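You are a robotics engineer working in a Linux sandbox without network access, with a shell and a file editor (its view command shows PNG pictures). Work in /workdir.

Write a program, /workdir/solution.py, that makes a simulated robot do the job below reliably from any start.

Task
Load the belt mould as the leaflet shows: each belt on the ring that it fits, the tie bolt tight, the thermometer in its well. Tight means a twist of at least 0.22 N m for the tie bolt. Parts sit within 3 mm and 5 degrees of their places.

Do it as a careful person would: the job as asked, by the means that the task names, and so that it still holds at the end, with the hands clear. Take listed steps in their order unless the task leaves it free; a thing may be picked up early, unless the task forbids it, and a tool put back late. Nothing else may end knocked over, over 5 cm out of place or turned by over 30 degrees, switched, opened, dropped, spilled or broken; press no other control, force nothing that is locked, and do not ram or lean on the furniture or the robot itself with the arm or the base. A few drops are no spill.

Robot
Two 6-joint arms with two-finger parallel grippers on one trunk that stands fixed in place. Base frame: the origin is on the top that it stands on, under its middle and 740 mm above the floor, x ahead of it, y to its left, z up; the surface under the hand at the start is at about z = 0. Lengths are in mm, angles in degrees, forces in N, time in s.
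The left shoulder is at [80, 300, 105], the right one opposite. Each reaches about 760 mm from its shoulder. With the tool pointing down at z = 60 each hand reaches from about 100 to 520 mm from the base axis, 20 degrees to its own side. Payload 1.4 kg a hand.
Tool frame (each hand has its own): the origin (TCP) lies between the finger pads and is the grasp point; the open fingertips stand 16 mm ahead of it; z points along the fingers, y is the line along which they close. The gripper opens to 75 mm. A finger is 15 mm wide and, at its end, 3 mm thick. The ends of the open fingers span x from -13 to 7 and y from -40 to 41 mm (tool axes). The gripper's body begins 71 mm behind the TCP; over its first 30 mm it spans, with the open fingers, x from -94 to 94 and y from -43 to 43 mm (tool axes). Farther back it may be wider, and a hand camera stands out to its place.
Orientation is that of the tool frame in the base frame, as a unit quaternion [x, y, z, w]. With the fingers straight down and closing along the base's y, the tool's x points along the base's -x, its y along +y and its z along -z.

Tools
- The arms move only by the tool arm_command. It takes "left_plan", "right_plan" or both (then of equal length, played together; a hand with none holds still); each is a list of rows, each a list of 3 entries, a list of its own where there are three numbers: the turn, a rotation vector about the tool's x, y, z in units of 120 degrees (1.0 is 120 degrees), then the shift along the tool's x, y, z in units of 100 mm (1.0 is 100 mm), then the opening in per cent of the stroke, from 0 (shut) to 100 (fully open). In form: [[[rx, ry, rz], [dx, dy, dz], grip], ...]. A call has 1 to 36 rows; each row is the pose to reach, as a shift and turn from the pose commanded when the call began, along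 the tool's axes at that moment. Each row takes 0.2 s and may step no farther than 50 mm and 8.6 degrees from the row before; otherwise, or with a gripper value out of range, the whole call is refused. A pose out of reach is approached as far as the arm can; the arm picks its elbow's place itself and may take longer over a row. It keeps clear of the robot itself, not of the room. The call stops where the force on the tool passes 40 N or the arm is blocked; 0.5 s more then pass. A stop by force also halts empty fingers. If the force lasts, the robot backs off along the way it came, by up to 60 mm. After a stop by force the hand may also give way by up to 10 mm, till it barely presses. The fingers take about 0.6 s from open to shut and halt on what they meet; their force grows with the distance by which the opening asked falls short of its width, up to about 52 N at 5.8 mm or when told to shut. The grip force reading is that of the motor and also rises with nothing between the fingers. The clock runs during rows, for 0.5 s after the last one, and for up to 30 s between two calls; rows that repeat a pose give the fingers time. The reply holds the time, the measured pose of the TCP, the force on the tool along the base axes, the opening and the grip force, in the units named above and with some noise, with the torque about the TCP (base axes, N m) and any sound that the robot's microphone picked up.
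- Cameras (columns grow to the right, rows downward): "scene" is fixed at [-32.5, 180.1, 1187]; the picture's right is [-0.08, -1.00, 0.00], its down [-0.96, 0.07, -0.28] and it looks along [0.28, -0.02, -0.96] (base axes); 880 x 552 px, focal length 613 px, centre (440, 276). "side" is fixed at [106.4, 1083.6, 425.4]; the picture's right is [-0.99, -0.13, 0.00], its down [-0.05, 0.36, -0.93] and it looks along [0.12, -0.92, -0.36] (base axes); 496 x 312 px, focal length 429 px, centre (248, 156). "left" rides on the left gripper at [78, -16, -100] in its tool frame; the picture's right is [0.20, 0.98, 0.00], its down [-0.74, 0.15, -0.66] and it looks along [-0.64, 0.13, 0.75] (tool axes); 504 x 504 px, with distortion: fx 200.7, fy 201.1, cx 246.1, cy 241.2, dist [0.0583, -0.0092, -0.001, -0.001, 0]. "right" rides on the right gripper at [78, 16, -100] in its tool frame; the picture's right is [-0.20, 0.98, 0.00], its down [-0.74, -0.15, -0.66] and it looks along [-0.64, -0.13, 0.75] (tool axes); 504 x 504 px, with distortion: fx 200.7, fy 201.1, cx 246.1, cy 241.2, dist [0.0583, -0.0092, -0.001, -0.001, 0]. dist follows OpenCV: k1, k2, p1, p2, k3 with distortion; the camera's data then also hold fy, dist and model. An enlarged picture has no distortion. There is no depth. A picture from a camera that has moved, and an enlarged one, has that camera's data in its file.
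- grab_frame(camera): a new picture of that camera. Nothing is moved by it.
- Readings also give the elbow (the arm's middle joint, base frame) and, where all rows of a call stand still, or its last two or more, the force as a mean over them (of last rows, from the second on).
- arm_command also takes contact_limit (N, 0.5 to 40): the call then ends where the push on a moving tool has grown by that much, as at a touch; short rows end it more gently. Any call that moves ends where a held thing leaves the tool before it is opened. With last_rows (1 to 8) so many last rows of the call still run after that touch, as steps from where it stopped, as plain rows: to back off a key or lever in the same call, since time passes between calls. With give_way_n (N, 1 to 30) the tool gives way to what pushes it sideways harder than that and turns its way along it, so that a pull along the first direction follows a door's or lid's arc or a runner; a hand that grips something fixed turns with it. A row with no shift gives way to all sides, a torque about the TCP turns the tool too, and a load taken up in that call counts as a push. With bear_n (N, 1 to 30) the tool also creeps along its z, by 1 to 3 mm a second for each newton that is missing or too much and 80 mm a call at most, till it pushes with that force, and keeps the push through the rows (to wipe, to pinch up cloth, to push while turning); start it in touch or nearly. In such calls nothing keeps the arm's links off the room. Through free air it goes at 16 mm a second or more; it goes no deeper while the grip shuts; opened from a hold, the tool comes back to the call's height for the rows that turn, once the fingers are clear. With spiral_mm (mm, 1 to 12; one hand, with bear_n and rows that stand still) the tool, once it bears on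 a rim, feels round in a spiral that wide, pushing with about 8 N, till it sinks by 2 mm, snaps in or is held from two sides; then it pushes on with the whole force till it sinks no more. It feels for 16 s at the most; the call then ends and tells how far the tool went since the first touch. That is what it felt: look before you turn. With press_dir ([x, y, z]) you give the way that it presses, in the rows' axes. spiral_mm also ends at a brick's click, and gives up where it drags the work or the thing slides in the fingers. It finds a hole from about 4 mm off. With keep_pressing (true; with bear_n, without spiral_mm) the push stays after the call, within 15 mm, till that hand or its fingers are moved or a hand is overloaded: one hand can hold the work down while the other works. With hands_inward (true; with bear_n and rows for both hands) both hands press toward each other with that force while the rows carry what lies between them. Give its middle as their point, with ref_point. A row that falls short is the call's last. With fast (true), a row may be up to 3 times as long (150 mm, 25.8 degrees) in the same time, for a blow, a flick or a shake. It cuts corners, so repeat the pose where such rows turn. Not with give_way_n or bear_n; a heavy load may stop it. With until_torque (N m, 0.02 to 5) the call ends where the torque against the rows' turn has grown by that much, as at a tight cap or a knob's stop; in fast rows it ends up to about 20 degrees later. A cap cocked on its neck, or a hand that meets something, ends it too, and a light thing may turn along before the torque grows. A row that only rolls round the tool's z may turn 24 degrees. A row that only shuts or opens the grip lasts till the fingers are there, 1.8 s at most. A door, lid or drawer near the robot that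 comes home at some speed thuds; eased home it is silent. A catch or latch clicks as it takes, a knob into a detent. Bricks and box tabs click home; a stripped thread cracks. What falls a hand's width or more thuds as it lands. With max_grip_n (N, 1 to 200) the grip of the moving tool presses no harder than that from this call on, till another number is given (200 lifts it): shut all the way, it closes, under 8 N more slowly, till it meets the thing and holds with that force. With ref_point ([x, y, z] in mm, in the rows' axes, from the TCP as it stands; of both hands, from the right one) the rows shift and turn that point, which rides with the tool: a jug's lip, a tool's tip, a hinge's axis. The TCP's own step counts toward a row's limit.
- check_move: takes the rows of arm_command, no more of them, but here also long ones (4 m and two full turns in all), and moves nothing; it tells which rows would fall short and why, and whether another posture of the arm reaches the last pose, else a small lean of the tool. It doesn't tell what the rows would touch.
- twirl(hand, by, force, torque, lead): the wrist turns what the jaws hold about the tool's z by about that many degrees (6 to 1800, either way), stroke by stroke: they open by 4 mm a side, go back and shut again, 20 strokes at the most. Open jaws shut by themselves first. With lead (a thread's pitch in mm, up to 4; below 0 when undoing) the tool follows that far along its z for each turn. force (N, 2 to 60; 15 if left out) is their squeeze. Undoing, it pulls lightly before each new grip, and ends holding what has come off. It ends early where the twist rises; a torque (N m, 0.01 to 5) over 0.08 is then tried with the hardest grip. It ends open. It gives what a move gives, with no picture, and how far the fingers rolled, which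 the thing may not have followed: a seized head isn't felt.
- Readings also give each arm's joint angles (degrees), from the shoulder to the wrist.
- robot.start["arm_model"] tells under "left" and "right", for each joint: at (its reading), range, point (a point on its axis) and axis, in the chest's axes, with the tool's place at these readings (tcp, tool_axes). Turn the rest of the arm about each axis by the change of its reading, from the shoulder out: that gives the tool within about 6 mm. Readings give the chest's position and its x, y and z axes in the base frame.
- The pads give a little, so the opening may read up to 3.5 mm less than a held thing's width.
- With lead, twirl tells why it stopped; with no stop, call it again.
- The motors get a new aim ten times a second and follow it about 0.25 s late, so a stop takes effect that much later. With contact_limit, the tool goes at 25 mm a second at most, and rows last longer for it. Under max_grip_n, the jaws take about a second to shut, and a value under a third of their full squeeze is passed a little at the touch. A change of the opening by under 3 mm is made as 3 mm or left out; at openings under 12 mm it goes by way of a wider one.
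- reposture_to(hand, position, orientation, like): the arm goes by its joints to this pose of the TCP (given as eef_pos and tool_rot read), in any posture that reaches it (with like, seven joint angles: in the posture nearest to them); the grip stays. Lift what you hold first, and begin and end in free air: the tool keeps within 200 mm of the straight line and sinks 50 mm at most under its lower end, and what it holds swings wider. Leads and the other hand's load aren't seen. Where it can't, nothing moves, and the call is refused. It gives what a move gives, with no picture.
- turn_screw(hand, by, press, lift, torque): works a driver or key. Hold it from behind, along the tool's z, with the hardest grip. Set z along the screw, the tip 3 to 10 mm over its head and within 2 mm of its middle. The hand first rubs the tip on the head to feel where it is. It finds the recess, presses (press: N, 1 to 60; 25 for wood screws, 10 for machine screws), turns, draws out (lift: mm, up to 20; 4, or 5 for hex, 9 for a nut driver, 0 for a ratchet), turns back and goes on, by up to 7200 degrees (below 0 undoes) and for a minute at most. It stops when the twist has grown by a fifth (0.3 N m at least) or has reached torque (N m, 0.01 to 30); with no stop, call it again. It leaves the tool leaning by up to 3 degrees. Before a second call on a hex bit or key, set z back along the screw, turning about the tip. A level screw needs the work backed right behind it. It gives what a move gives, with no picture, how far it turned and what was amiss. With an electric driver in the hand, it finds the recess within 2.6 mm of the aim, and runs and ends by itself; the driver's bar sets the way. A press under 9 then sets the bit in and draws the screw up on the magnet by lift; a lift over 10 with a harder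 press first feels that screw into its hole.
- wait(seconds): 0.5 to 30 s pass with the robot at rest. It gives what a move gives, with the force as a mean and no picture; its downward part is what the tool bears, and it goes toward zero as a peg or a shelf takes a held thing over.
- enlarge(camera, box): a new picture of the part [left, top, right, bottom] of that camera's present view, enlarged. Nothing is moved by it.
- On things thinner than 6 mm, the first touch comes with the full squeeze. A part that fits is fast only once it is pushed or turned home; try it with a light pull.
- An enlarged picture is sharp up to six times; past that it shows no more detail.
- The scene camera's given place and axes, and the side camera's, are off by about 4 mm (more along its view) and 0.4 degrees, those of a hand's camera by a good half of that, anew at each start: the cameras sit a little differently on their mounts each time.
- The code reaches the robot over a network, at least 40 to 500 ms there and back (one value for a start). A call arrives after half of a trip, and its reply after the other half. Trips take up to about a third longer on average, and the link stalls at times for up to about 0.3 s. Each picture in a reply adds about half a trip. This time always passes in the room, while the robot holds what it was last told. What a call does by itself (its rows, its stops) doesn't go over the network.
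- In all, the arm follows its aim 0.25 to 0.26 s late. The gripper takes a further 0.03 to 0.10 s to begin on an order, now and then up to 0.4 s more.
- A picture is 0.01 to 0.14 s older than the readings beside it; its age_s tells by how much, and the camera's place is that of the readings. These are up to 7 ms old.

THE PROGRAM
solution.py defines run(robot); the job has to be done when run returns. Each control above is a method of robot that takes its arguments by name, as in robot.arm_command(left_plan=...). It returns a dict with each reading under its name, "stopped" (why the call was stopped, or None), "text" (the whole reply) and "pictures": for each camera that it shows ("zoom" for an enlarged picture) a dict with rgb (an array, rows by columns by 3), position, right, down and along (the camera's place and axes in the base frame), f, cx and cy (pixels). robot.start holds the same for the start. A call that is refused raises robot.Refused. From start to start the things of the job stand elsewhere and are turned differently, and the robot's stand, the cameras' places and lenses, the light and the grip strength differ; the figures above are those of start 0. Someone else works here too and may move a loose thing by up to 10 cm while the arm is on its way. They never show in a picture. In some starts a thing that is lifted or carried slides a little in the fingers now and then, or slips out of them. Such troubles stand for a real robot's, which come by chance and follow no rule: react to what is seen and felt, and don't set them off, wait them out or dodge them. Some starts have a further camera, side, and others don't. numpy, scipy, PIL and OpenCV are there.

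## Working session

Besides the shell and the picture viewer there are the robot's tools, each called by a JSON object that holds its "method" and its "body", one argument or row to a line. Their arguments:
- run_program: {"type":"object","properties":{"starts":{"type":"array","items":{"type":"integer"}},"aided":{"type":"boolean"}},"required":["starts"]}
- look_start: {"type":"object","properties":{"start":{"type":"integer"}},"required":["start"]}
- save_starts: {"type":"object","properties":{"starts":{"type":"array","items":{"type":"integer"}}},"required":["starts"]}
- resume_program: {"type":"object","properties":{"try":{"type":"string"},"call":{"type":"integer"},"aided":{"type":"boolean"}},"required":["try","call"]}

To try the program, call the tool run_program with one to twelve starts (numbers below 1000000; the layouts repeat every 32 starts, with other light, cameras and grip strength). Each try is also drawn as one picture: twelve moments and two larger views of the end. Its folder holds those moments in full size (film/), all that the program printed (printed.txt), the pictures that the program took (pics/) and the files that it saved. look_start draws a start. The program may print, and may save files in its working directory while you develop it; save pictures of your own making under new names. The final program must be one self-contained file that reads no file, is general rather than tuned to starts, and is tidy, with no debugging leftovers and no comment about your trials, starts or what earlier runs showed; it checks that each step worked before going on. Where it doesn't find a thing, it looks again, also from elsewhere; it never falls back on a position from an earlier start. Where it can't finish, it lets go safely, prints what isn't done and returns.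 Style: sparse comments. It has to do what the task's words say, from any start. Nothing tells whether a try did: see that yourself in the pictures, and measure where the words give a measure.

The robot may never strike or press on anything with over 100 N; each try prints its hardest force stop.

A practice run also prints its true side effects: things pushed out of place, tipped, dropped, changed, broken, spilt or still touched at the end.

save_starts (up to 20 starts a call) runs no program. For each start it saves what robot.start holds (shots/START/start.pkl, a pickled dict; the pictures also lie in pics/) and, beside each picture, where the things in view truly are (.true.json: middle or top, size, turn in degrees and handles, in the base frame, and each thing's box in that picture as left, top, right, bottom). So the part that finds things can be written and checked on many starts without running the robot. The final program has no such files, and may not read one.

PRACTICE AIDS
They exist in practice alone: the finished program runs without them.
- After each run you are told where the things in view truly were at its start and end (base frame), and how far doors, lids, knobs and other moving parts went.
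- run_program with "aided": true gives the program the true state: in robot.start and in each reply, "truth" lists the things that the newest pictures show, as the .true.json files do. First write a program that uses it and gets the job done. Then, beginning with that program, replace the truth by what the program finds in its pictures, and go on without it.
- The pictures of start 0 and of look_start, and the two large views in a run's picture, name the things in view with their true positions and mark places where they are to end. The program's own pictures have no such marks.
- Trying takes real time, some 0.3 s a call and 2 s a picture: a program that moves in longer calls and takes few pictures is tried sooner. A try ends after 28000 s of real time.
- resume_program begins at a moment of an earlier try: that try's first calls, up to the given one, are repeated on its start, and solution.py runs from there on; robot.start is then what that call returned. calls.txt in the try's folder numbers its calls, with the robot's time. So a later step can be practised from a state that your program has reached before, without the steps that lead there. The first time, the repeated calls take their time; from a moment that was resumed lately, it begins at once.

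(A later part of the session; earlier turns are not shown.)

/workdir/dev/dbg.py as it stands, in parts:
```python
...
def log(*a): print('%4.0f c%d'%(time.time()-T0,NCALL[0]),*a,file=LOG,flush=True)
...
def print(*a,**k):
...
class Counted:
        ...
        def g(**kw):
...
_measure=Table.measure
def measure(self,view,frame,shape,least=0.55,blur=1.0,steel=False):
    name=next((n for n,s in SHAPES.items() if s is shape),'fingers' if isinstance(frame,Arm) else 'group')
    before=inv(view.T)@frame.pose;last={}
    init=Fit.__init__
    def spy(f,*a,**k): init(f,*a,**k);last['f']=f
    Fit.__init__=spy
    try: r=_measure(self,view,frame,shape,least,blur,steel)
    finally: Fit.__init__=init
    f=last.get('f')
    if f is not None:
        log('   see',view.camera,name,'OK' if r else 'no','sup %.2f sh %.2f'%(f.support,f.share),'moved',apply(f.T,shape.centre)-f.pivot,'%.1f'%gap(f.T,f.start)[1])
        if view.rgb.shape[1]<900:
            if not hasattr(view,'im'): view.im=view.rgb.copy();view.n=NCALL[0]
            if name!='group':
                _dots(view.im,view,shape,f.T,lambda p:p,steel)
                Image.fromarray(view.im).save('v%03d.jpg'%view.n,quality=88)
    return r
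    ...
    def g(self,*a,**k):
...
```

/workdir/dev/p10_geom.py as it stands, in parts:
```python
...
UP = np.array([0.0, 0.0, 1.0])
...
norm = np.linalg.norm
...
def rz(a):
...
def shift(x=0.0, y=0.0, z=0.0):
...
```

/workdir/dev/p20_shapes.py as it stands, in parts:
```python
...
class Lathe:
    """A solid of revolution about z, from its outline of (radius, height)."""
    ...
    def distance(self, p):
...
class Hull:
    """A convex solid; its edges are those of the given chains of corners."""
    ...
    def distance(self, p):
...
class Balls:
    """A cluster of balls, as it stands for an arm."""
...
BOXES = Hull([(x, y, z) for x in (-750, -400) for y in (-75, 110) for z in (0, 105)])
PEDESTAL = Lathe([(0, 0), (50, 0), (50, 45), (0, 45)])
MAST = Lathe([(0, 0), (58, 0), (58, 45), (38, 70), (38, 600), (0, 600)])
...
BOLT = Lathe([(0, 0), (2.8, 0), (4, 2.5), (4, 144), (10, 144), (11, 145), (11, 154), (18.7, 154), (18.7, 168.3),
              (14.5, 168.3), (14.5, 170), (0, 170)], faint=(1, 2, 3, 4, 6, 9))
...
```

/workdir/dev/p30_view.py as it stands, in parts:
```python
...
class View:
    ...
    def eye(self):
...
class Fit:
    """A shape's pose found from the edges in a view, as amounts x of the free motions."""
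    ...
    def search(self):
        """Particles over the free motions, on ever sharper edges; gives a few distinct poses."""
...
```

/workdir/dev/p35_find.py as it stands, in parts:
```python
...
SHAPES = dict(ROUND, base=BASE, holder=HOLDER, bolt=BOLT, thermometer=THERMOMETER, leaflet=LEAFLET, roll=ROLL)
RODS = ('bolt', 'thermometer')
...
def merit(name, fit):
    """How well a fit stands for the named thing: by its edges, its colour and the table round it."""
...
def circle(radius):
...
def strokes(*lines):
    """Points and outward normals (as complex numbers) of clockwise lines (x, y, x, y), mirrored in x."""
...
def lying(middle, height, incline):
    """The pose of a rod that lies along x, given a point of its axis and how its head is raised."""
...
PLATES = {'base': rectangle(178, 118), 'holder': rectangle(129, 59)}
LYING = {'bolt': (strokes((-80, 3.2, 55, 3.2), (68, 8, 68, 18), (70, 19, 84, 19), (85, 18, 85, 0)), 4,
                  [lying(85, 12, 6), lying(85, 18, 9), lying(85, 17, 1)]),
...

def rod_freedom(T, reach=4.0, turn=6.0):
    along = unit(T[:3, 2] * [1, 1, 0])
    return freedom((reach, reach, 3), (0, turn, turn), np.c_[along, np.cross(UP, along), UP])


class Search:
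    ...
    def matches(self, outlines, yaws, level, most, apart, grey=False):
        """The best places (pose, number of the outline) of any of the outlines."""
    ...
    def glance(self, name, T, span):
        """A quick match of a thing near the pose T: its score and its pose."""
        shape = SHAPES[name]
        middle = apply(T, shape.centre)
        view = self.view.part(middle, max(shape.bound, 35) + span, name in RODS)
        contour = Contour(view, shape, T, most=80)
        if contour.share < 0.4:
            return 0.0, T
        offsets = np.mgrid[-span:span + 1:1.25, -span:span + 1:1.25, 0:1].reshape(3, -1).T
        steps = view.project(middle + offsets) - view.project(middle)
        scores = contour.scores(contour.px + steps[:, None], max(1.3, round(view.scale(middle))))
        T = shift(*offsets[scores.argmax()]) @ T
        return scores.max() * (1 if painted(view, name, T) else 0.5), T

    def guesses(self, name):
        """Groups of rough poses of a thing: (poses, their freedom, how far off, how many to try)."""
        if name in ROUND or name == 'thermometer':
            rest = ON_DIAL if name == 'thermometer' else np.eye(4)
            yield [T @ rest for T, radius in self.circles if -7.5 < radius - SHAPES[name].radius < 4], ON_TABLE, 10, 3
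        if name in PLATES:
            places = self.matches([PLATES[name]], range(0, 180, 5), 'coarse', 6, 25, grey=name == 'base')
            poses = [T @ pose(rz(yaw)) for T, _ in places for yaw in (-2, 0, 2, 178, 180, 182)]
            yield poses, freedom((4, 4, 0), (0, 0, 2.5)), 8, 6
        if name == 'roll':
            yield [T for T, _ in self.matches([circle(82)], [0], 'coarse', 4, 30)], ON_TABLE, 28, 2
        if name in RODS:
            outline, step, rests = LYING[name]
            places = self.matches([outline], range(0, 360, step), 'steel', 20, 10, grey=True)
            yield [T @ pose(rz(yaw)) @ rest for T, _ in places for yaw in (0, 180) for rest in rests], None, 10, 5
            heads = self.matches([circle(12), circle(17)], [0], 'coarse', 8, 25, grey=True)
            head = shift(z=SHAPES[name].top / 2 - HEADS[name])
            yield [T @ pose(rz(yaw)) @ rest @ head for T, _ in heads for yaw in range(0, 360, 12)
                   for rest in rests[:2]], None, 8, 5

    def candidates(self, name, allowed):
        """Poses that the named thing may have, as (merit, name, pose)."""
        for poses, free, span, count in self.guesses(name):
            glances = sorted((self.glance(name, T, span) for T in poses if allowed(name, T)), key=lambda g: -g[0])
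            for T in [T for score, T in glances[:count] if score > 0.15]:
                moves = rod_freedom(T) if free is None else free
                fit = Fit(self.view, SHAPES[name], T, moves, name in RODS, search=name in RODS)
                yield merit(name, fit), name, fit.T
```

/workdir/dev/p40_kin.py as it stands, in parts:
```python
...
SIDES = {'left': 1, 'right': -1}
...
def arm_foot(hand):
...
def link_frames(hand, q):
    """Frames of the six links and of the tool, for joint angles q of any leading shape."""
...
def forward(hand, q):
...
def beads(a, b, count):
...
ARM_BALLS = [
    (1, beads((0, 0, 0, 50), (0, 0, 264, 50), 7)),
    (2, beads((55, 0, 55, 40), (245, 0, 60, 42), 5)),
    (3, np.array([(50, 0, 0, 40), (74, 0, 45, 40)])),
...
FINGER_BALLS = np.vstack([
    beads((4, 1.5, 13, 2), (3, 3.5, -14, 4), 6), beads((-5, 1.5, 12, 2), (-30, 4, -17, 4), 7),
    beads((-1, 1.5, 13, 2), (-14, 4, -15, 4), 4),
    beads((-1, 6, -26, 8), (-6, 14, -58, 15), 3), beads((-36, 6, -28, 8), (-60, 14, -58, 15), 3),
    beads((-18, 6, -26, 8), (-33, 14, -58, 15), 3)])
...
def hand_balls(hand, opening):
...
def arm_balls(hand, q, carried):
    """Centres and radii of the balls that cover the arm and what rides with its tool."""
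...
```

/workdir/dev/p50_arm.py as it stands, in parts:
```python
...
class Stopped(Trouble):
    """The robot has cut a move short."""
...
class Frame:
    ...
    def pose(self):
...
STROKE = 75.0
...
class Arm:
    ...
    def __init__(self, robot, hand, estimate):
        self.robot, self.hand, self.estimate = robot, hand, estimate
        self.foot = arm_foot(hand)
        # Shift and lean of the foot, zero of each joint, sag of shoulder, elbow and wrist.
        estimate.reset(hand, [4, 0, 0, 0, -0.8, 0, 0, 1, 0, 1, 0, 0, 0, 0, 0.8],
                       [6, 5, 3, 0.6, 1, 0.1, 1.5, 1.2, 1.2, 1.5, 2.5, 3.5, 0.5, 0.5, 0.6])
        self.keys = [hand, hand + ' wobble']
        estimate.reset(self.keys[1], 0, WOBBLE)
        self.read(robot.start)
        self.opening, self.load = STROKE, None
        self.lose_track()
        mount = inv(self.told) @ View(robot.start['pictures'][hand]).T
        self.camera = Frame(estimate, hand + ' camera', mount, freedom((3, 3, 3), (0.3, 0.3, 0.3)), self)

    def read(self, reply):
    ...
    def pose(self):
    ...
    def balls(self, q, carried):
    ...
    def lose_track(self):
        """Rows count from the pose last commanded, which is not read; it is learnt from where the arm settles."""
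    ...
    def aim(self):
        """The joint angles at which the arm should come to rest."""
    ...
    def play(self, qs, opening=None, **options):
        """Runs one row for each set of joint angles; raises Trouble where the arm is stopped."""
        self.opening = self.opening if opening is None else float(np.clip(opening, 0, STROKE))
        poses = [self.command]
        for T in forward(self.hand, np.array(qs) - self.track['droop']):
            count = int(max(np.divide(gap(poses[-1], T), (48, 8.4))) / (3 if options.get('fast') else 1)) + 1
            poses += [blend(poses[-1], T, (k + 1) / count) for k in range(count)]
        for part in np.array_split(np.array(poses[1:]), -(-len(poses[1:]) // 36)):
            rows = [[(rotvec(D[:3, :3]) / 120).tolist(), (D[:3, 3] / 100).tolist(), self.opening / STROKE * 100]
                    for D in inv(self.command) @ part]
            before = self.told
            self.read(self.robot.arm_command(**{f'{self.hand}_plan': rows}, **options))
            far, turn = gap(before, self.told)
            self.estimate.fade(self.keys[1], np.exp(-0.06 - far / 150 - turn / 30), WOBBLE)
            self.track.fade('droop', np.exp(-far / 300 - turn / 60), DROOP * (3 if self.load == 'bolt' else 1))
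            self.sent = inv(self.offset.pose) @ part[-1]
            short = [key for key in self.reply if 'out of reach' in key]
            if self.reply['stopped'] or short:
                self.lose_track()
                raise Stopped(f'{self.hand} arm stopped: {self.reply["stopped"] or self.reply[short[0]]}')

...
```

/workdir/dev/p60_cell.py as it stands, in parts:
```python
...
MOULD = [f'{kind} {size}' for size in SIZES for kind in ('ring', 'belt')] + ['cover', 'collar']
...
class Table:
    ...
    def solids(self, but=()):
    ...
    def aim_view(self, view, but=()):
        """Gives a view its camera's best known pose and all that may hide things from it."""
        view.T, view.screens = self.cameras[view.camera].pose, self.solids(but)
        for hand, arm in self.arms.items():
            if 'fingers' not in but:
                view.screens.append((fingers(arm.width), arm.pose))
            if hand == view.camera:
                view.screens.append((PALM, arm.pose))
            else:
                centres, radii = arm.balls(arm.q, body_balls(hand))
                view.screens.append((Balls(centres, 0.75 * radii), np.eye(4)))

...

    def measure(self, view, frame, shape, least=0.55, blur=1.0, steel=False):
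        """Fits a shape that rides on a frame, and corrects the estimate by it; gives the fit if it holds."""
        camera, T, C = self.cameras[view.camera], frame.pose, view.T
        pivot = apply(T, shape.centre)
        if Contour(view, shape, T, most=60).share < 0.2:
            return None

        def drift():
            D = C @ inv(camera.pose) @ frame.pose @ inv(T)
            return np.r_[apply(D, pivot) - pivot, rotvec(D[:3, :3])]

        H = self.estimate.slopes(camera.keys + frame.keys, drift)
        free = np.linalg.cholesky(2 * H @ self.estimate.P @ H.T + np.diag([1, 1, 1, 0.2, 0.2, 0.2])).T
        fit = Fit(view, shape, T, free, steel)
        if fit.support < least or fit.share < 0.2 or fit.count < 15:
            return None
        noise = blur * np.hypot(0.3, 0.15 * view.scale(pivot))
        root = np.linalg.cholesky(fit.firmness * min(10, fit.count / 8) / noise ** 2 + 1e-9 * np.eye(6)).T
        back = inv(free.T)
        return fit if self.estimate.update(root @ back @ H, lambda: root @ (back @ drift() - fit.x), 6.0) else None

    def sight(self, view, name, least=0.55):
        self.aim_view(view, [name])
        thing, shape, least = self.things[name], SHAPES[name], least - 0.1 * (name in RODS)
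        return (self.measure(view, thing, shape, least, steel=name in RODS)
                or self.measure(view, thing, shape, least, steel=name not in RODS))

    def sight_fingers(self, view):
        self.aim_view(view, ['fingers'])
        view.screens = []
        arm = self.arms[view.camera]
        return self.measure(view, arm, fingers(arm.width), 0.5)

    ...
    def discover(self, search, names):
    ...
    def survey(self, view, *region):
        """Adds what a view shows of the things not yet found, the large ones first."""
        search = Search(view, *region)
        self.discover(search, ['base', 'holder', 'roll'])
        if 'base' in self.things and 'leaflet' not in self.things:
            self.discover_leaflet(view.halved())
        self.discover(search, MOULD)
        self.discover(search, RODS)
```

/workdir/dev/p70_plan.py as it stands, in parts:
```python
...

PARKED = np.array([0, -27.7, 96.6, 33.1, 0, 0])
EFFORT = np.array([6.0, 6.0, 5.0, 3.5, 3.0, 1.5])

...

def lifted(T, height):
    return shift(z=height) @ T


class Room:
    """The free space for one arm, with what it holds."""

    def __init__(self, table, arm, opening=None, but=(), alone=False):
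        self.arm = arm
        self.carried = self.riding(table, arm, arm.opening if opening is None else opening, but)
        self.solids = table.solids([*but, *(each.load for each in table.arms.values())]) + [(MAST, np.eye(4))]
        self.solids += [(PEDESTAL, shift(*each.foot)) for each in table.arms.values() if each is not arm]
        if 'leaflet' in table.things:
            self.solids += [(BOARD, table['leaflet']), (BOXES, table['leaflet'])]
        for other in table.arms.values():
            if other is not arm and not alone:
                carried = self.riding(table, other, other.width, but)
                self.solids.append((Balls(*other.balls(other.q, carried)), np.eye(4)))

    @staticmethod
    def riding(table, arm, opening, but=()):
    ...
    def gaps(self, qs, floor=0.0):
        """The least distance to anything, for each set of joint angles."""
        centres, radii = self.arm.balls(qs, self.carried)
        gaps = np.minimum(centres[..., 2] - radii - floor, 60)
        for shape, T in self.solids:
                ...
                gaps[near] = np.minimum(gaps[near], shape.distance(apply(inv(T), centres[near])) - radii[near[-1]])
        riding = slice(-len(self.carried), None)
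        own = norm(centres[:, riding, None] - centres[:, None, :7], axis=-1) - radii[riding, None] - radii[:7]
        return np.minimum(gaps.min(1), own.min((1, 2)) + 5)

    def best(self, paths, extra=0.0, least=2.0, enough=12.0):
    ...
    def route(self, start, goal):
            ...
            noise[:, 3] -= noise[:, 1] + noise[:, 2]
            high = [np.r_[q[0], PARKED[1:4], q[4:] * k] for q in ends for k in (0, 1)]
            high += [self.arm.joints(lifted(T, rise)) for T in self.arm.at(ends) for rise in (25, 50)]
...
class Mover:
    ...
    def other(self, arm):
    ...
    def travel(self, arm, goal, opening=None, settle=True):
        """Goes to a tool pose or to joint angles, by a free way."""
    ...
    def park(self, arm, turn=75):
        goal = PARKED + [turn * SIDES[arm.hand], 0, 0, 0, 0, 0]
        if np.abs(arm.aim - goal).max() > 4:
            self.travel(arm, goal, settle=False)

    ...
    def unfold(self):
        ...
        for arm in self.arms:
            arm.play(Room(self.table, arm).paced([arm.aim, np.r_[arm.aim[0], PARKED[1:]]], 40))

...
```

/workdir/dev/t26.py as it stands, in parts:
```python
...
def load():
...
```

```bash
cd /workdir/dev && python - <<'E'
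s=open('p35_find.py').read()
a=s.index("        if name in RODS:\n            outline");b=s.index("    def candidates(")
s=s[:a]+'''        if name in RODS:
            outline, step, rests, head = LYING[name]
            for T, _ in self.matches([outline], range(0, 360, step), 'steel', 5, 15, grey=True):
                yield [T @ pose(rz(yaw)) @ rest for yaw in (0, 180) for rest in rests], None, 10, 2
            for T, _ in self.matches([circle(12), circle(17)], [0], 'coarse', 3, 25, grey=True):
                yield [T @ pose(rz(yaw)) @ shift(-head) @ rests[0] for yaw in range(0, 360, step)], None, 10, 2

    def candidates(self, name, allowed):
        """Poses that the named thing may have, as (merit, name, pose)."""
        for poses, free, span, count in self.guesses(name):
            glances = sorted((self.glance(name, T, span) for T in poses if allowed(name, T)), key=lambda g: -g[0])
            for T in [T for score, T in glances[:count] if score > 0.15]:
                moves = rod_freedom(T) if free is None else free
                fit = Fit(self.view, SHAPES[name], T, moves, name == 'bolt', search=name in RODS)
                yield merit(name, fit), name, fit.T
'''
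s=s.replace("max(shape.bound, 35) + span, name in RODS)","max(shape.bound, 35) + span, name == 'bolt')")
a=s.index("LYING = {");b=s.index("def rod_freedom")
s=s[:a]+'''# The outline of a lying rod, the steps in which to turn it, its ways to lie, and how far out its head is.
LYING = {'bolt': (strokes((-80, 3.2, 55, 3.2), (68, 8, 68, 18), (70, 19, 84, 19), (85, 18, 85, 0)), 4,
                  [lying(85, 12, 6), lying(85, 18, 9), lying(85, 17, 1)], 76),
         'thermometer': (strokes((-30, 1.9, 12, 1.9), (20, 6, 20, 18), (22, 19, 33, 19), (35, 18, 35, 0)), 10,
                         [lying(34, 12, 19), lying(34, 20, 0), lying(34, 16, 10)], 26)}


'''+s[b:]
open('p35_find.py','w').write(s)
E
sed -i 's/Pool(4)/Pool(2)/' t30.py; time python t30.py
```

```text
 33  9.1s bolt t 84 good 0.83 bad 0.58@ 30 | ther t180 good 0.70 bad 0.38@225 | ['belt 54'][]
 34 10.2s bolt t 84 good 0.80 bad 0.29@ 42 | ther t180 good 0.72 bad 0.32@370 | [][]
 35 11.8s bolt t 84 good 0.81 bad 0.46@ 23 | ther t180 good 0.73 bad 0.34@ 79 | [][]
 37 12.0s bolt t 84 good 0.75 bad 0.77@ 17 | ther t 90 good 0.00 bad 0.25@327 | ['thermometer'][('base', 16), ('belt 42', 16), ('belt 36', 16), ('belt 60', 16), ('ring 42', 16), ('ring 60', 17), ('ring 54', 17), ('collar', 16), ('ring 48', 17), ('belt 48', 16), ('cover', 16), ('bolt', 16)]
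 39  8.7s bolt t 79 good 0.80 bad 0.32@ 22 | ther t180 good 0.80 bad 0.51@337 | [][]
 36  9.9s bolt t 84 good 0.80 bad 0.36@577 | ther t180 good 0.80 bad 0.57@236 | [][]
 38 11.5s bolt t 84 good 0.79 bad 0.32@ 41 | ther t180 good 0.80 bad 0.31@355 | [][]
 41 10.0s bolt t 84 good 0.78 bad 0.33@990 | ther t180 good 0.72 bad 0.55@ 41 | [][('leaflet', 18)]
 42  9.8s bolt t 84 good 0.74 bad 0.59@ 19 | ther t 75 good 0.60 bad 0.58@294 | ['belt 54'][]
 43  8.7s bolt t 84 good 0.80 bad 0.26@ 36 | ther t 72 good 0.82 bad 0.57@ 29 | ['collar'][('thermometer', 39)]
 44 11.2s bolt t 84 good 0.55 bad 0.27@1062 | ther t180 good 0.66 bad 0.33@ 28 | [][]
 45 10.9s bolt t 84 good 0.77 bad 0.80@ 18 | ther t 72 good 0.67 bad 0.39@282 | [][('bolt', 17)]
 46 11.1s bolt t 84 good 0.78 bad 0.34@ 28 | ther t 90 good 0.54 bad 0.43@185 | [][]
 47 10.4s bolt t 88 good 0.79 bad 0.35@ 18 | ther t 66 good 0.88 bad 0.58@199 | ['belt 36'][]
 48 10.4s bolt t 89 good 0.69 bad 0.25@658 | ther t 90 good 0.64 bad 0.27@159 | ['belt 54'][]
 49 11.4s bolt t 84 good 0.77 bad 0.55@ 16 | ther t 90 good 0.69 bad 0.52@ 73 | [][]
 50  8.8s bolt t 84 good 0.87 bad 0.36@ 22 | ther t 90 good 0.62 bad 0.33@334 | ['base', 'leaflet', 'ring 60', 'ring 54', 'belt 42', 'ring 36'][]
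 43  6.9s bolt t 84 good 0.00 bad 0.28@423 | ther t 72 good 0.60 bad 0.34@557 | []
  7 10.2s bolt t 79 good 0.00 bad 0.42@994 | ther t180 good 0.82 bad 0.75@ 19 | ['belt 48', 'bolt'][]
 10  9.3s bolt t 84 good 0.74 bad 0.32@246 | ther t 75 good 0.63 bad 0.54@275 | ['belt 60', 'belt 48'][]
 14  9.9s bolt t 84 good 0.77 bad 0.58@ 28 | ther t 90 good 0.61 bad 0.60@181 | ['ring 54'][]
 16 10.3s bolt t 89 good 0.00 bad 0.28@714 | ther t 90 good 0.00 bad 0.25@467 | ['ring 54', 'ring 48', 'belt 48', 'bolt', 'thermometer'][]
 20 11.9s bolt t 84 good 0.69 bad 0.44@ 17 | ther t180 good 0.48 bad 0.32@402 | ['ring 54', 'belt 54', 'collar', 'thermometer'][]
 25 10.2s bolt t 84 good 0.79 bad 0.58@ 19 | ther t180 good 0.00 bad 0.41@254 | ['belt 42', 'belt 36', 'thermometer'][]
 27  9.7s bolt t 83 good 0.73 bad 0.30@ 25 | ther t 90 good 0.70 bad 0.49@501 | ['belt 36'][]
 40  8.9s bolt t 87 good 0.00 bad 0.19@902 | ther t180 good 0.00 bad 0.14@610 | ['ring 48', 'belt 42', 'bolt', 'thermometer'][]
real	2m15.832s
user	4m26.722s
sys	0m2.049s
```

View /workdir/m.png

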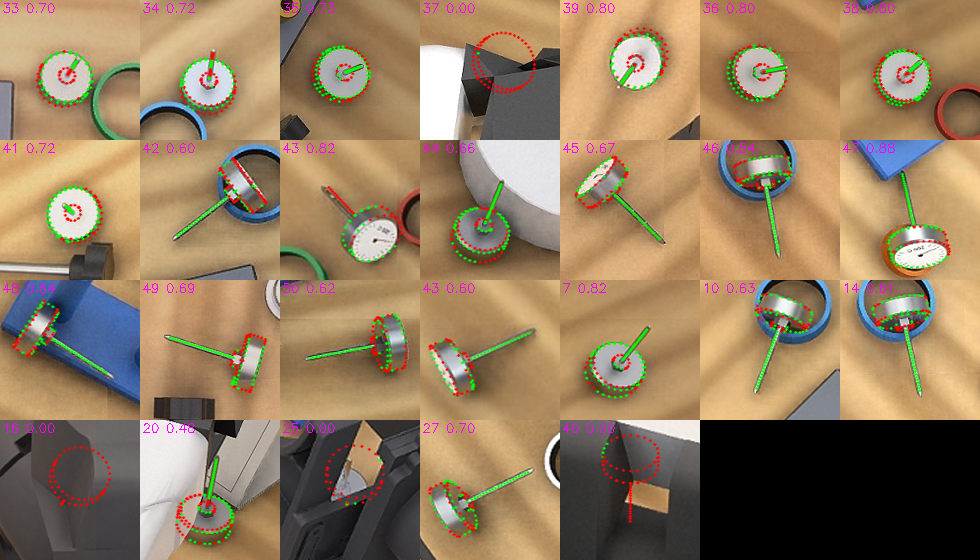

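```bash
cd /workdir/dev && python - <<'E'
s=open('p60_cell.py').read()
s=s.replace('''        fit = Fit(view, shape, T, free, steel)
        if fit.support < least''','''        fit = Fit(view, shape, T, free, shape is BOLT)
        if fit.support < max(least, 0.62):
            fit = max(fit, Fit(view, shape, T, free, shape is not BOLT), key=lambda each: each.support)
        if fit.support < least''').replace("least=0.55, blur=1.0, steel=False):","least=0.55, blur=1.0):")
a=s.index("        thing, shape, least = self.things[name]");b=s.index("    def sight_fingers")
s=s[:a]+'''        return self.measure(view, self.things[name], SHAPES[name], least - 0.1 * (name in RODS))

'''+s[b:]
s=s.replace('''        self.discover(search, MOULD)
        self.discover(search, RODS)
''','''        for names in (MOULD, ['bolt'], ['thermometer']):
            self.discover(search, names)
''')
open('p60_cell.py','w').write(s)
s=open('dbg.py').read()
s=s.replace("least=0.55,blur=1.0,steel=False):","least=0.55,blur=1.0):").replace("least,blur,steel)","least,blur)")
s=s.replace("def spy(f,*a,**k): init(f,*a,**k);last['f']=f","def spy(f,*a,**k):\n        init(f,*a,**k);f.steel=a[4]\n        if 'f' not in last or f.support>last['f'].support: last['f']=f")
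s=s.replace("lambda p:p,steel)","lambda p:p,f.steel)")
open('dbg.py','w').write(s)
E
cat > t32.py <<'E'
from t26 import *
D=pickle.load(open('/workdir/runs/031_start0/guard.pkl','rb'))
B=[];F=[]
for k,qs,text in D:
    if k!='own': continue
    m=[(int(a),b,float(c),h) for h,a,b,c in re.findall(r'(left|right) hand would fall short: [^(]*\(row (\d+): ([^;]*); short by ([\d.]+)',text)]
    if not m: F+=list(qs[-12::4,0]);continue
    i,w,s,h=min(m);i-=1
    if 'body' not in w or i<10: continue
    step=norm(forward(h,qs[i,0])[:3,3]-forward(h,qs[i-1,0])[:3,3]);t=min(s/step,3)
    q=qs[i,0]+(qs[i-1,0]-qs[i,0])*t
    if forward('left',q)[1,3]>90: B.append(q);F.append(qs[max(i-int(t)-4,0),0])
B+=[[-95,-38,148,59,-23,57],[98,-44,151,56,15,-37]]
hb=hand_balls('left',40);nf=2*len(FINGER_BALLS)
def pre(Q):
    Q=np.array(Q,float);L=link_frames('left',Q);c,r=arm_balls('left',Q,hb);n=len(r)-len(hb)-5;c,r=c[:,n:],r[n:]
    loc=np.einsum('nij,nki->nkj',L[1][:,:3,:3],c-L[1][:,None,:3,3])
    return c-arm_foot('left'),loc,r
kind=np.r_[[0]*5,[1]*nf,[2]*9,[3]*4]
def box(p,lo,hi):
    d=np.maximum(lo-p,p-hi);return norm(np.maximum(d,0),axis=-1)+np.minimum(d.max(-1),0)
def g(P,x,parts=False):
    c,loc,r=P;r=r+x[:4][kind]
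    a=box(c,np.array([-x[4],-x[5],-99]),np.array([x[4],x[5],x[6]]))-r
    u=norm(loc-np.clip(loc[...,2:],x[8],264)*UP,axis=-1)-x[7]-r
    f=norm(c-[0,0,x[9]],axis=-1)-x[10]-r
    return np.array([a.min(1),u.min(1),f.min(1)]) if parts else np.minimum(np.minimum(a,u),f).min(1)
PB,PF=pre(B),pre(F);x0=np.array([8,12,12,8,36,100,60,50,0,80,50.])
res=lambda x:np.r_[g(PB,x),np.minimum(g(PF,x),0),0.15*(x-x0)]
x=least_squares(res,x0,loss='soft_l1',f_scale=5).x;np.set_printoptions(precision=0);print(x,len(B))
G=g(PB,x,True);w=G.argmin(0)
for k in range(3): print(k,(w==k).sum(),np.sort(G.min(0)[w==k]))
print(G[:,-2:],np.percentile(g(PF,x),[0,2,10,50]))
E
python t32.py
```

```text
[-11.  -5. -14. -19.  48. 114.  69.  60. -10.  80.  50.] 111
0 46 [-29. -17. -15. -13. -12. -10.  -8.  -8.  -7.  -6.  -6.  -6.  -3.  -3.  -2.  -2.  -2.  -2.  -1.  -1.  -1.  -0.   0.   0.   1.   2.   2.   2.   2.   2.   3.   4.   4.
   4.   4.   4.   5.   5.   5.   6.   6.   7.   8.  10.  14.  18.]
1 65 [-13. -11. -10.  -9.  -9.  -7.  -6.  -6.  -5.  -5.  -4.  -4.  -4.  -3.  -3.  -2.  -2.  -2.  -1.  -1.  -1.  -1.  -1.  -1.  -1.  -1.  -1.  -1.  -1.  -0.  -0.   0.   0.
   0.   0.   1.   1.   1.   1.   1.   1.   1.   1.   2.   2.   2.   3.   3.   3.   3.   4.   4.   4.   4.   4.   5.   5.   5.   5.   7.   7.   8.  16.  18.  29.]
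2 0 []
[[-3. -6.]
 [ 4.  2.]
 [40. 37.]] [-5. -1.  4. 14.]
```

```bash
cd /workdir/dev && python - <<'E'
s=open('p20_shapes.py').read()
s=s.replace("PEDESTAL = Lathe([(0, 0), (50, 0), (50, 45), (0, 45)])","PEDESTAL = Hull([(x, y, z) for x in (-41, 41) for y in (-106, 106) for z in (-20, 64)])")
open('p20_shapes.py','w').write(s)
s=open('p40_kin.py').read()
s=s.replace('''    (1, beads((0, 0, 0, 50), (0, 0, 264, 50), 7)),
    (2, beads((55, 0, 55, 40), (245, 0, 60, 42), 5)),''','''    (1, np.vstack([beads((0, 0, 0, 54), (0, 0, 220, 54), 6), (0, 0, 264, 70)])),
    (2, np.vstack([(20, 0, 50, 85), beads((85, 0, 58, 60), (195, 0, 60, 55), 3), (245, 0, 60, 42)])),''')
open('p40_kin.py','w').write(s)
s=open('p60_cell.py').read()
s=s.replace("Balls(centres, 0.75 * radii)","Balls(centres, np.minimum(0.75 * radii, 45))")
open('p60_cell.py','w').write(s)
s=open('p50_arm.py').read()
s=s.replace('''        self.opening, self.load = STROKE, None
''','''        self.opening, self.load = STROKE, None
        self.mishaps, self.way_back = [], []
''')
s=s.replace('''        poses = [self.command]
        for T in forward''','''        poses, trail = [self.command], np.array([self.aim, *qs])
        for T in forward''')
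s=s.replace('''                self.lose_track()
                raise Stopped(''','''                away = norm(trail - self.q, axis=1)
                self.way_back = list(trail[:max(np.argmax(away < away.min() + 2), 1)][::-1][:6])
                self.lose_track()
                raise Stopped(''')
s=s.replace('''        self.opening = self.opening if opening is None else float(np.clip(opening, 0, STROKE))
''','''        self.opening = self.opening if opening is None else float(np.clip(opening, 0, STROKE))
        self.way_back = []
''')
open('p50_arm.py','w').write(s)
s=open('p70_plan.py').read()
s=s.replace('''PARKED = np.array([0, -27.7, 96.6, 33.1, 0, 0])
''','''RAISED = np.array([0, -27.7, 96.6, 33.1, 0, 0])
''')
s=s.replace('''def lifted(T, height):
    return shift(z=height) @ T
''','''def lifted(T, height):
    return shift(z=height) @ T


def parked(arm, turn=75):
    return np.array([turn * SIDES[arm.hand], -3, 60, 45, 0, 0])
''')
s=s.replace('''            if other is not arm and not alone:
                carried = self.riding(table, other, other.width, but)
                self.solids.append((Balls(*other.balls(other.q, carried)), np.eye(4)))
''','''            if other is not arm:
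                carried = self.riding(table, other, other.width, but)
                self.solids.append((Balls(*other.balls(parked(other) if alone else other.q, carried)), np.eye(4)))
''')
s=s.replace('''        riding = slice(-len(self.carried), None)
        own = norm(centres[:, riding, None] - centres[:, None, :7], axis=-1) - radii[riding, None] - radii[:7]
        return np.minimum(gaps.min(1), own.min((1, 2)) + 5)
''','''        hand = centres[:, 12:]
        upper_arm = (norm(hand[:, :, None] - centres[:, None, :7], axis=-1) - radii[:7]).min(2)
        foot = PEDESTAL.distance((hand - self.arm.foot).reshape(-1, 3)).reshape(upper_arm.shape)
        gaps = np.minimum(gaps.min(1), (np.minimum(upper_arm, foot) - radii[12:]).min(1))
        for q in self.arm.mishaps:
            away = norm(centres - self.arm.balls(q, self.carried)[0], axis=-1).max(1)
            gaps = np.minimum(gaps, 5 - 3 * len(self.arm.mishaps) + away / 4)
        return gaps
''')
s=s.replace('"""The least distance to anything, for each set of joint angles."""','"""The least distance to anything, and to postures where the arm was stopped, for each set of joint angles."""')
s=s.replace("np.r_[q[0], PARKED[1:4], q[4:] * k]","np.r_[q[0], RAISED[1:4], q[4:] * k]")
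s=s.replace('''        goal = PARKED + [turn * SIDES[arm.hand], 0, 0, 0, 0, 0]
        if np.abs(arm.aim - goal).max() > 4:
            self.travel(arm, goal, settle=False)''','''        if np.abs(arm.aim - parked(arm, turn)).max() > 4:
            self.travel(arm, parked(arm, turn), settle=False)''')
s=s.replace("np.r_[arm.aim[0], PARKED[1:]]","np.r_[arm.aim[0], RAISED[1:]]")
open('p70_plan.py','w').write(s)
E
grep -n PARKED p*.py; cd ..; awk '/>> insert bolt/{f=1} f' runs/030_start45/log.txt | cut -c6-190 | sed 's/  */ /g' | grep -Ev 'see .* (ring|belt|fingers|group|base|collar|cover).* OK' | head -40
```

```text
c264 >> insert bolt
c264 plan bolt 0.0s direct [0. 0.] stations 0
c264 pick bolt right axis [ 1. 0. -0.3] at [-116.9 0. 41.1]
c266 settle right 14 err [ 0.1 -0.1 -0.3] 0.2 q [-31. 6. 109. 55. -2. 14.] F [-0.2, -0.4, -0.4] w 20.2 dr [ 0. 0. -0. 0.1 -0. -0.1]
c267 see right bolt OK sup 0.65 sh 1.00 moved [-1. 0.6 0.5] 1.4
c268 settle right 2 err [ 0. -0.3 0.3] 0.2 q [-31. 8. 113. 50. -2. 14.] F [0.6, 0.5, 0.8] w 20.2 dr [-0. 0. -0. 0.1 0. -0.1]
c269 see right bolt OK sup 0.61 sh 0.93 moved [-0.4 0.3 0.4] 0.4
c270 settle right 4 err [0. 0.6 0. ] 0.1 q [-31. 9. 116. 45. -2. 14.] F [0.3, 0.5, 0.0] w 20.2 dr [-0. 0. -0. 0. 0. -0.1]
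c271 grip (0,) {'max_grip_n': 35} 6.6 34.2
c272 TRUE tie bolt 0 [ 340. -472. 12.] -> [ 338. -471. 49.] tilt 83
c273 see right bolt no sup 0.39 sh 0.63 moved [-2.6 1.3 -0.1] 1.9
c273 see right bolt no sup 0.37 sh 0.63 moved [-2.7 1.4 -0.4] 2.1
c273 see right bolt no sup 0.44 sh 0.62 moved [-2.2 1.7 3.2] 1.1
c273 see right bolt no sup 0.38 sh 0.63 moved [-2.3 2. 3.7] 1.1
c273 # insert bolt: bolt is not seen in the hand
c273 >> recover bolt is not seen in the hand 1
c274 grip (0,) {} 6.6 34.3
c274 checkpoint 274
c274 >> insert bolt
c275 TRUE tie bolt 0 [ 338. -471. 49.] -> [343. -70. 240.] tilt 22
c276 TRUE tie bolt 0 [343. -70. 240.] -> [306. -2. 265.] tilt 3
c276 settle right 26 err [ 0.8 -0.3 -5.3] 1.1 q [ 23. 11. 88. 71. 73. 100.] F [2.4, -0.4, -0.7] w 6.6 dr [-0. 0.2 0. 0.6 -0.9 -0.6]
c277 see right bolt no sup 0.37 sh 0.64 moved [-1.1 -0.3 2.1] 1.5
c277 see right bolt no sup 0.35 sh 0.64 moved [-1.1 -0.7 2.2] 1.4
c277 see right bolt no sup 0.40 sh 0.62 moved [ 1.2 -4.5 2. ] 2.2
c277 see right bolt no sup 0.42 sh 0.61 moved [ 2.2 -4.4 3.2] 1.3
c277 # insert bolt: bolt is not seen in the hand
c277 >> recover bolt is not seen in the hand 2
c278 grip (0,) {} 6.6 34.0
c278 >> lay_aside bolt
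c278 >> set_down right [188.6 72.2 3.4]
c279 TRUE tie bolt 0 [306. -2. 265.] -> [167. 15. 109.] tilt 77
c280 TRUE tie bolt 0 [167. 15. 109.] -> [154. 5. 37.] tilt 87
c280 settle right 25 err [-2.4 3. 0.5] 1.2 q [ 74. 4. 117. 47. -1. 13.] F [0.1, 0.0, 0.1] w 6.6 dr [ 0. 0.1 0. 0.1 -0. -0.1]
c281 see right bolt no sup 0.37 sh 0.63 moved [-0.6 -2.5 0.9] 1.2
c281 see right bolt no sup 0.32 sh 0.65 moved [ 1. -2.7 0.3] 1.8
c281 see right bolt no sup 0.39 sh 0.62 moved [-1.2 -1.9 5.3] 1.8
c281 see right bolt no sup 0.38 sh 0.62 moved [-1.4 -2.2 5.6] 1.7
c281 # insert bolt: bolt is not seen in the hand
c281 >> recover bolt is not seen in the hand 3
```

```bash
cd /workdir && ./vv 030_start45 500 2 269 273 p273 277
```

```text
(no output)
```

View /workdir/m.png

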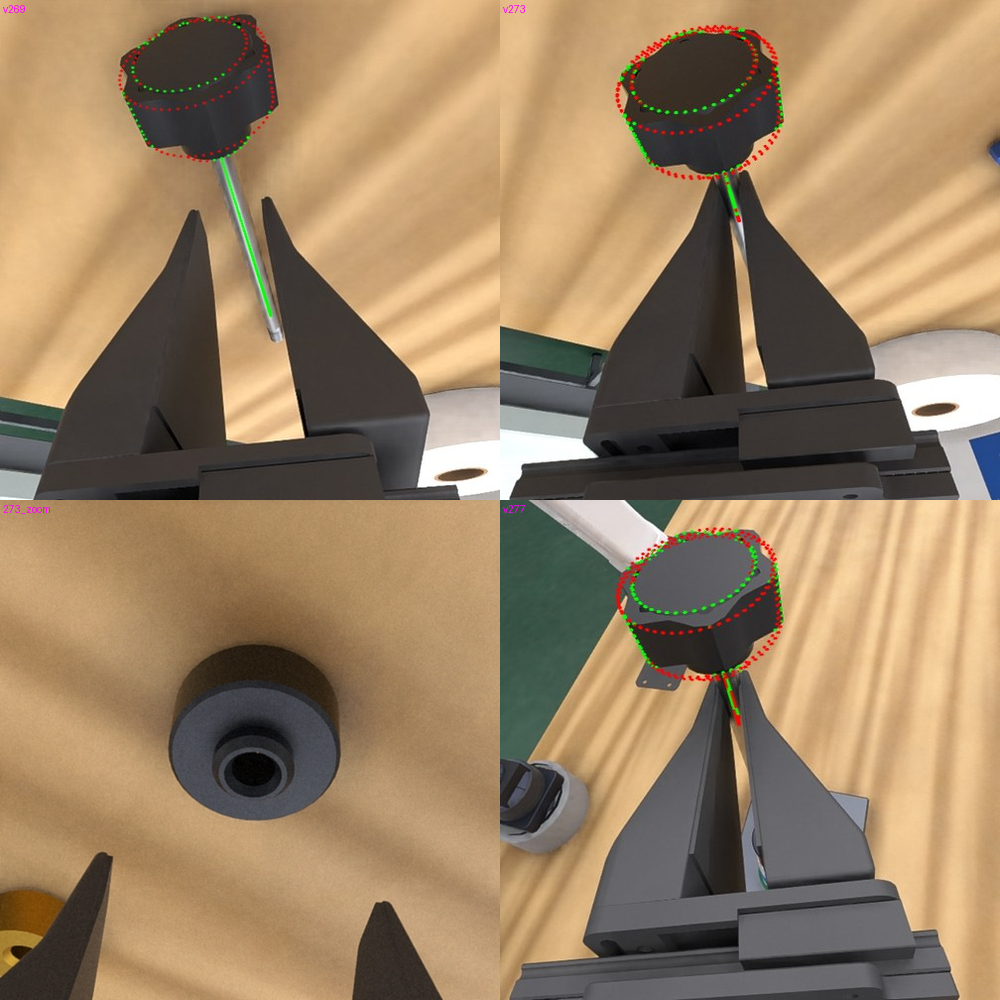

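```bash
cd /workdir && for s in 47 48; do grep -E 'plan|pick|>>|#' runs/030_start$s/log.txt | grep -E 'therm|set_down|lay_as' | cut -c6-170 | head -12; grep -E 'TRUE dial' runs/030_start$s/log.txt | tail -3;  ls runs/030_start$s/ck* | tail -3; done; python - <<'E'
import re,glob
import numpy as np
for f in sorted(glob.glob('/workdir/runs/0[23]*/log.txt')):
    if int(f.split('/')[-2][:3])<29: continue
    held=None
    for l in open(f):
        m=re.search(r'pick (\w+(?: \d+)?) (left|right)',l)
        if m: cur=m.groups()
        if 'grip (0,)' in l and 'max_grip' in l: held=cur
        elif 'grip (' in l: held=None
        if held:
            m=re.search(r'see %s %s OK sup (\S+) sh (\S+) moved \[(.*)\] (\S+)'%(held[1],held[0]),l)
            if m and (np.linalg.norm([float(x) for x in m[3].split()])>2.5 or float(m[4])>6): print(f.split('/')[-2],l[5:].strip())
E
```

```text
c2 >> look_from_above ['base', 'leaflet', 'ring 60', 'belt 60', 'ring 54', 'belt 54', 'ring 48', 'belt 48', 'ring 42', 'belt 42', 'ring 36', 'belt 36', 'cover', 'col
c103 >> lay_aside bolt
c115 >> set_down right [ 117.2 -122.8    3.4]
c228 >> lay_aside bolt
c238 >> set_down right [ 206.5 -152.2    3.4]
c244 >> lay_aside thermometer
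c244 pick thermometer right axis [ 0.8  0.  -0.6] at [-49.    0.   47.9]
c252 >> set_down right [159.7  42.4   2.1]
c402 >> insert thermometer
c402 plan thermometer 1.3s direct [0.5 0. ] stations 48
c402 # insert thermometer: no hand can take thermometer
c402 >> recover no hand can take thermometer 1
 935 c253   TRUE dial thermomet 0 [ 386. -233.   53.] -> [154.   2.  38.] tilt 69
 943 c255   TRUE dial thermomet 0 [154.   2.  38.] -> [153.  -1.  16.] tilt 70
 944 c256   TRUE dial thermomet 0 [153.  -1.  16.] -> [147.  -5.  19.] tilt 90
runs/030_start47/ck_47.pkl
runs/030_start47/ck_66.pkl
runs/030_start47/ck_83.pkl
c2 >> look_from_above ['base', 'leaflet', 'ring 60', 'belt 60', 'ring 54', 'belt 54', 'ring 48', 'belt 48', 'ring 42', 'belt 42', 'ring 36', 'belt 36', 'cover', 'col
c292 >> set_down right [113.3 -70.6   3.4]
c399 >> insert thermometer
c399 plan thermometer 1.6s direct [0.6 0.1] stations 51
c399 # insert thermometer: no hand can take thermometer
c399 >> recover no hand can take thermometer 1
c399 >> insert thermometer
c399 plan thermometer 1.6s direct [0.6 0.1] stations 51
c399 # insert thermometer: no hand can take thermometer
c399 >> recover no hand can take thermometer 2
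c399 >> insert thermometer
c399 plan thermometer 1.6s direct [0.6 0.1] stations 51
runs/030_start48/ck_48.pkl
runs/030_start48/ck_68.pkl
runs/030_start48/ck_87.pkl
029_start33 c239    see right belt 36 OK sup 0.95 sh 0.76 moved [2.  1.5 1.6] 5.0
029_start35 c178    see right belt 42 OK sup 0.91 sh 0.78 moved [1.2 1.7 1.4] 4.0
029_start35 c383    see left thermometer OK sup 0.65 sh 0.46 moved [ 1.   0.5 -2.7] 0.8
029_start37 c250    see right cover OK sup 0.84 sh 0.96 moved [ 0.2  0.2 -2.6] 1.4
029_start37 c411    see right thermometer OK sup 0.87 sh 0.92 moved [-1.4  0.2 -6.9] 1.9
029_start39 c133    see left ring 48 OK sup 0.86 sh 0.97 moved [-0.   0.  -2.9] 0.2
030_start38 c203    see right belt 36 OK sup 0.97 sh 0.85 moved [1.7 0.5 1.9] 4.1
030_start44 c157    see right belt 48 OK sup 0.91 sh 0.82 moved [2.1 2.  2.4] 3.6
030_start47 c252    see right thermometer OK sup 0.74 sh 0.91 moved [ 5.9  3.7 -3.4] 1.5
030_start49 c203    see left belt 36 OK sup 0.92 sh 0.75 moved [ 1.4 -1.7  2. ] 7.0
030_start50 c207    see left belt 36 OK sup 0.95 sh 0.87 moved [0.5 1.2 2.1] 6.9
```

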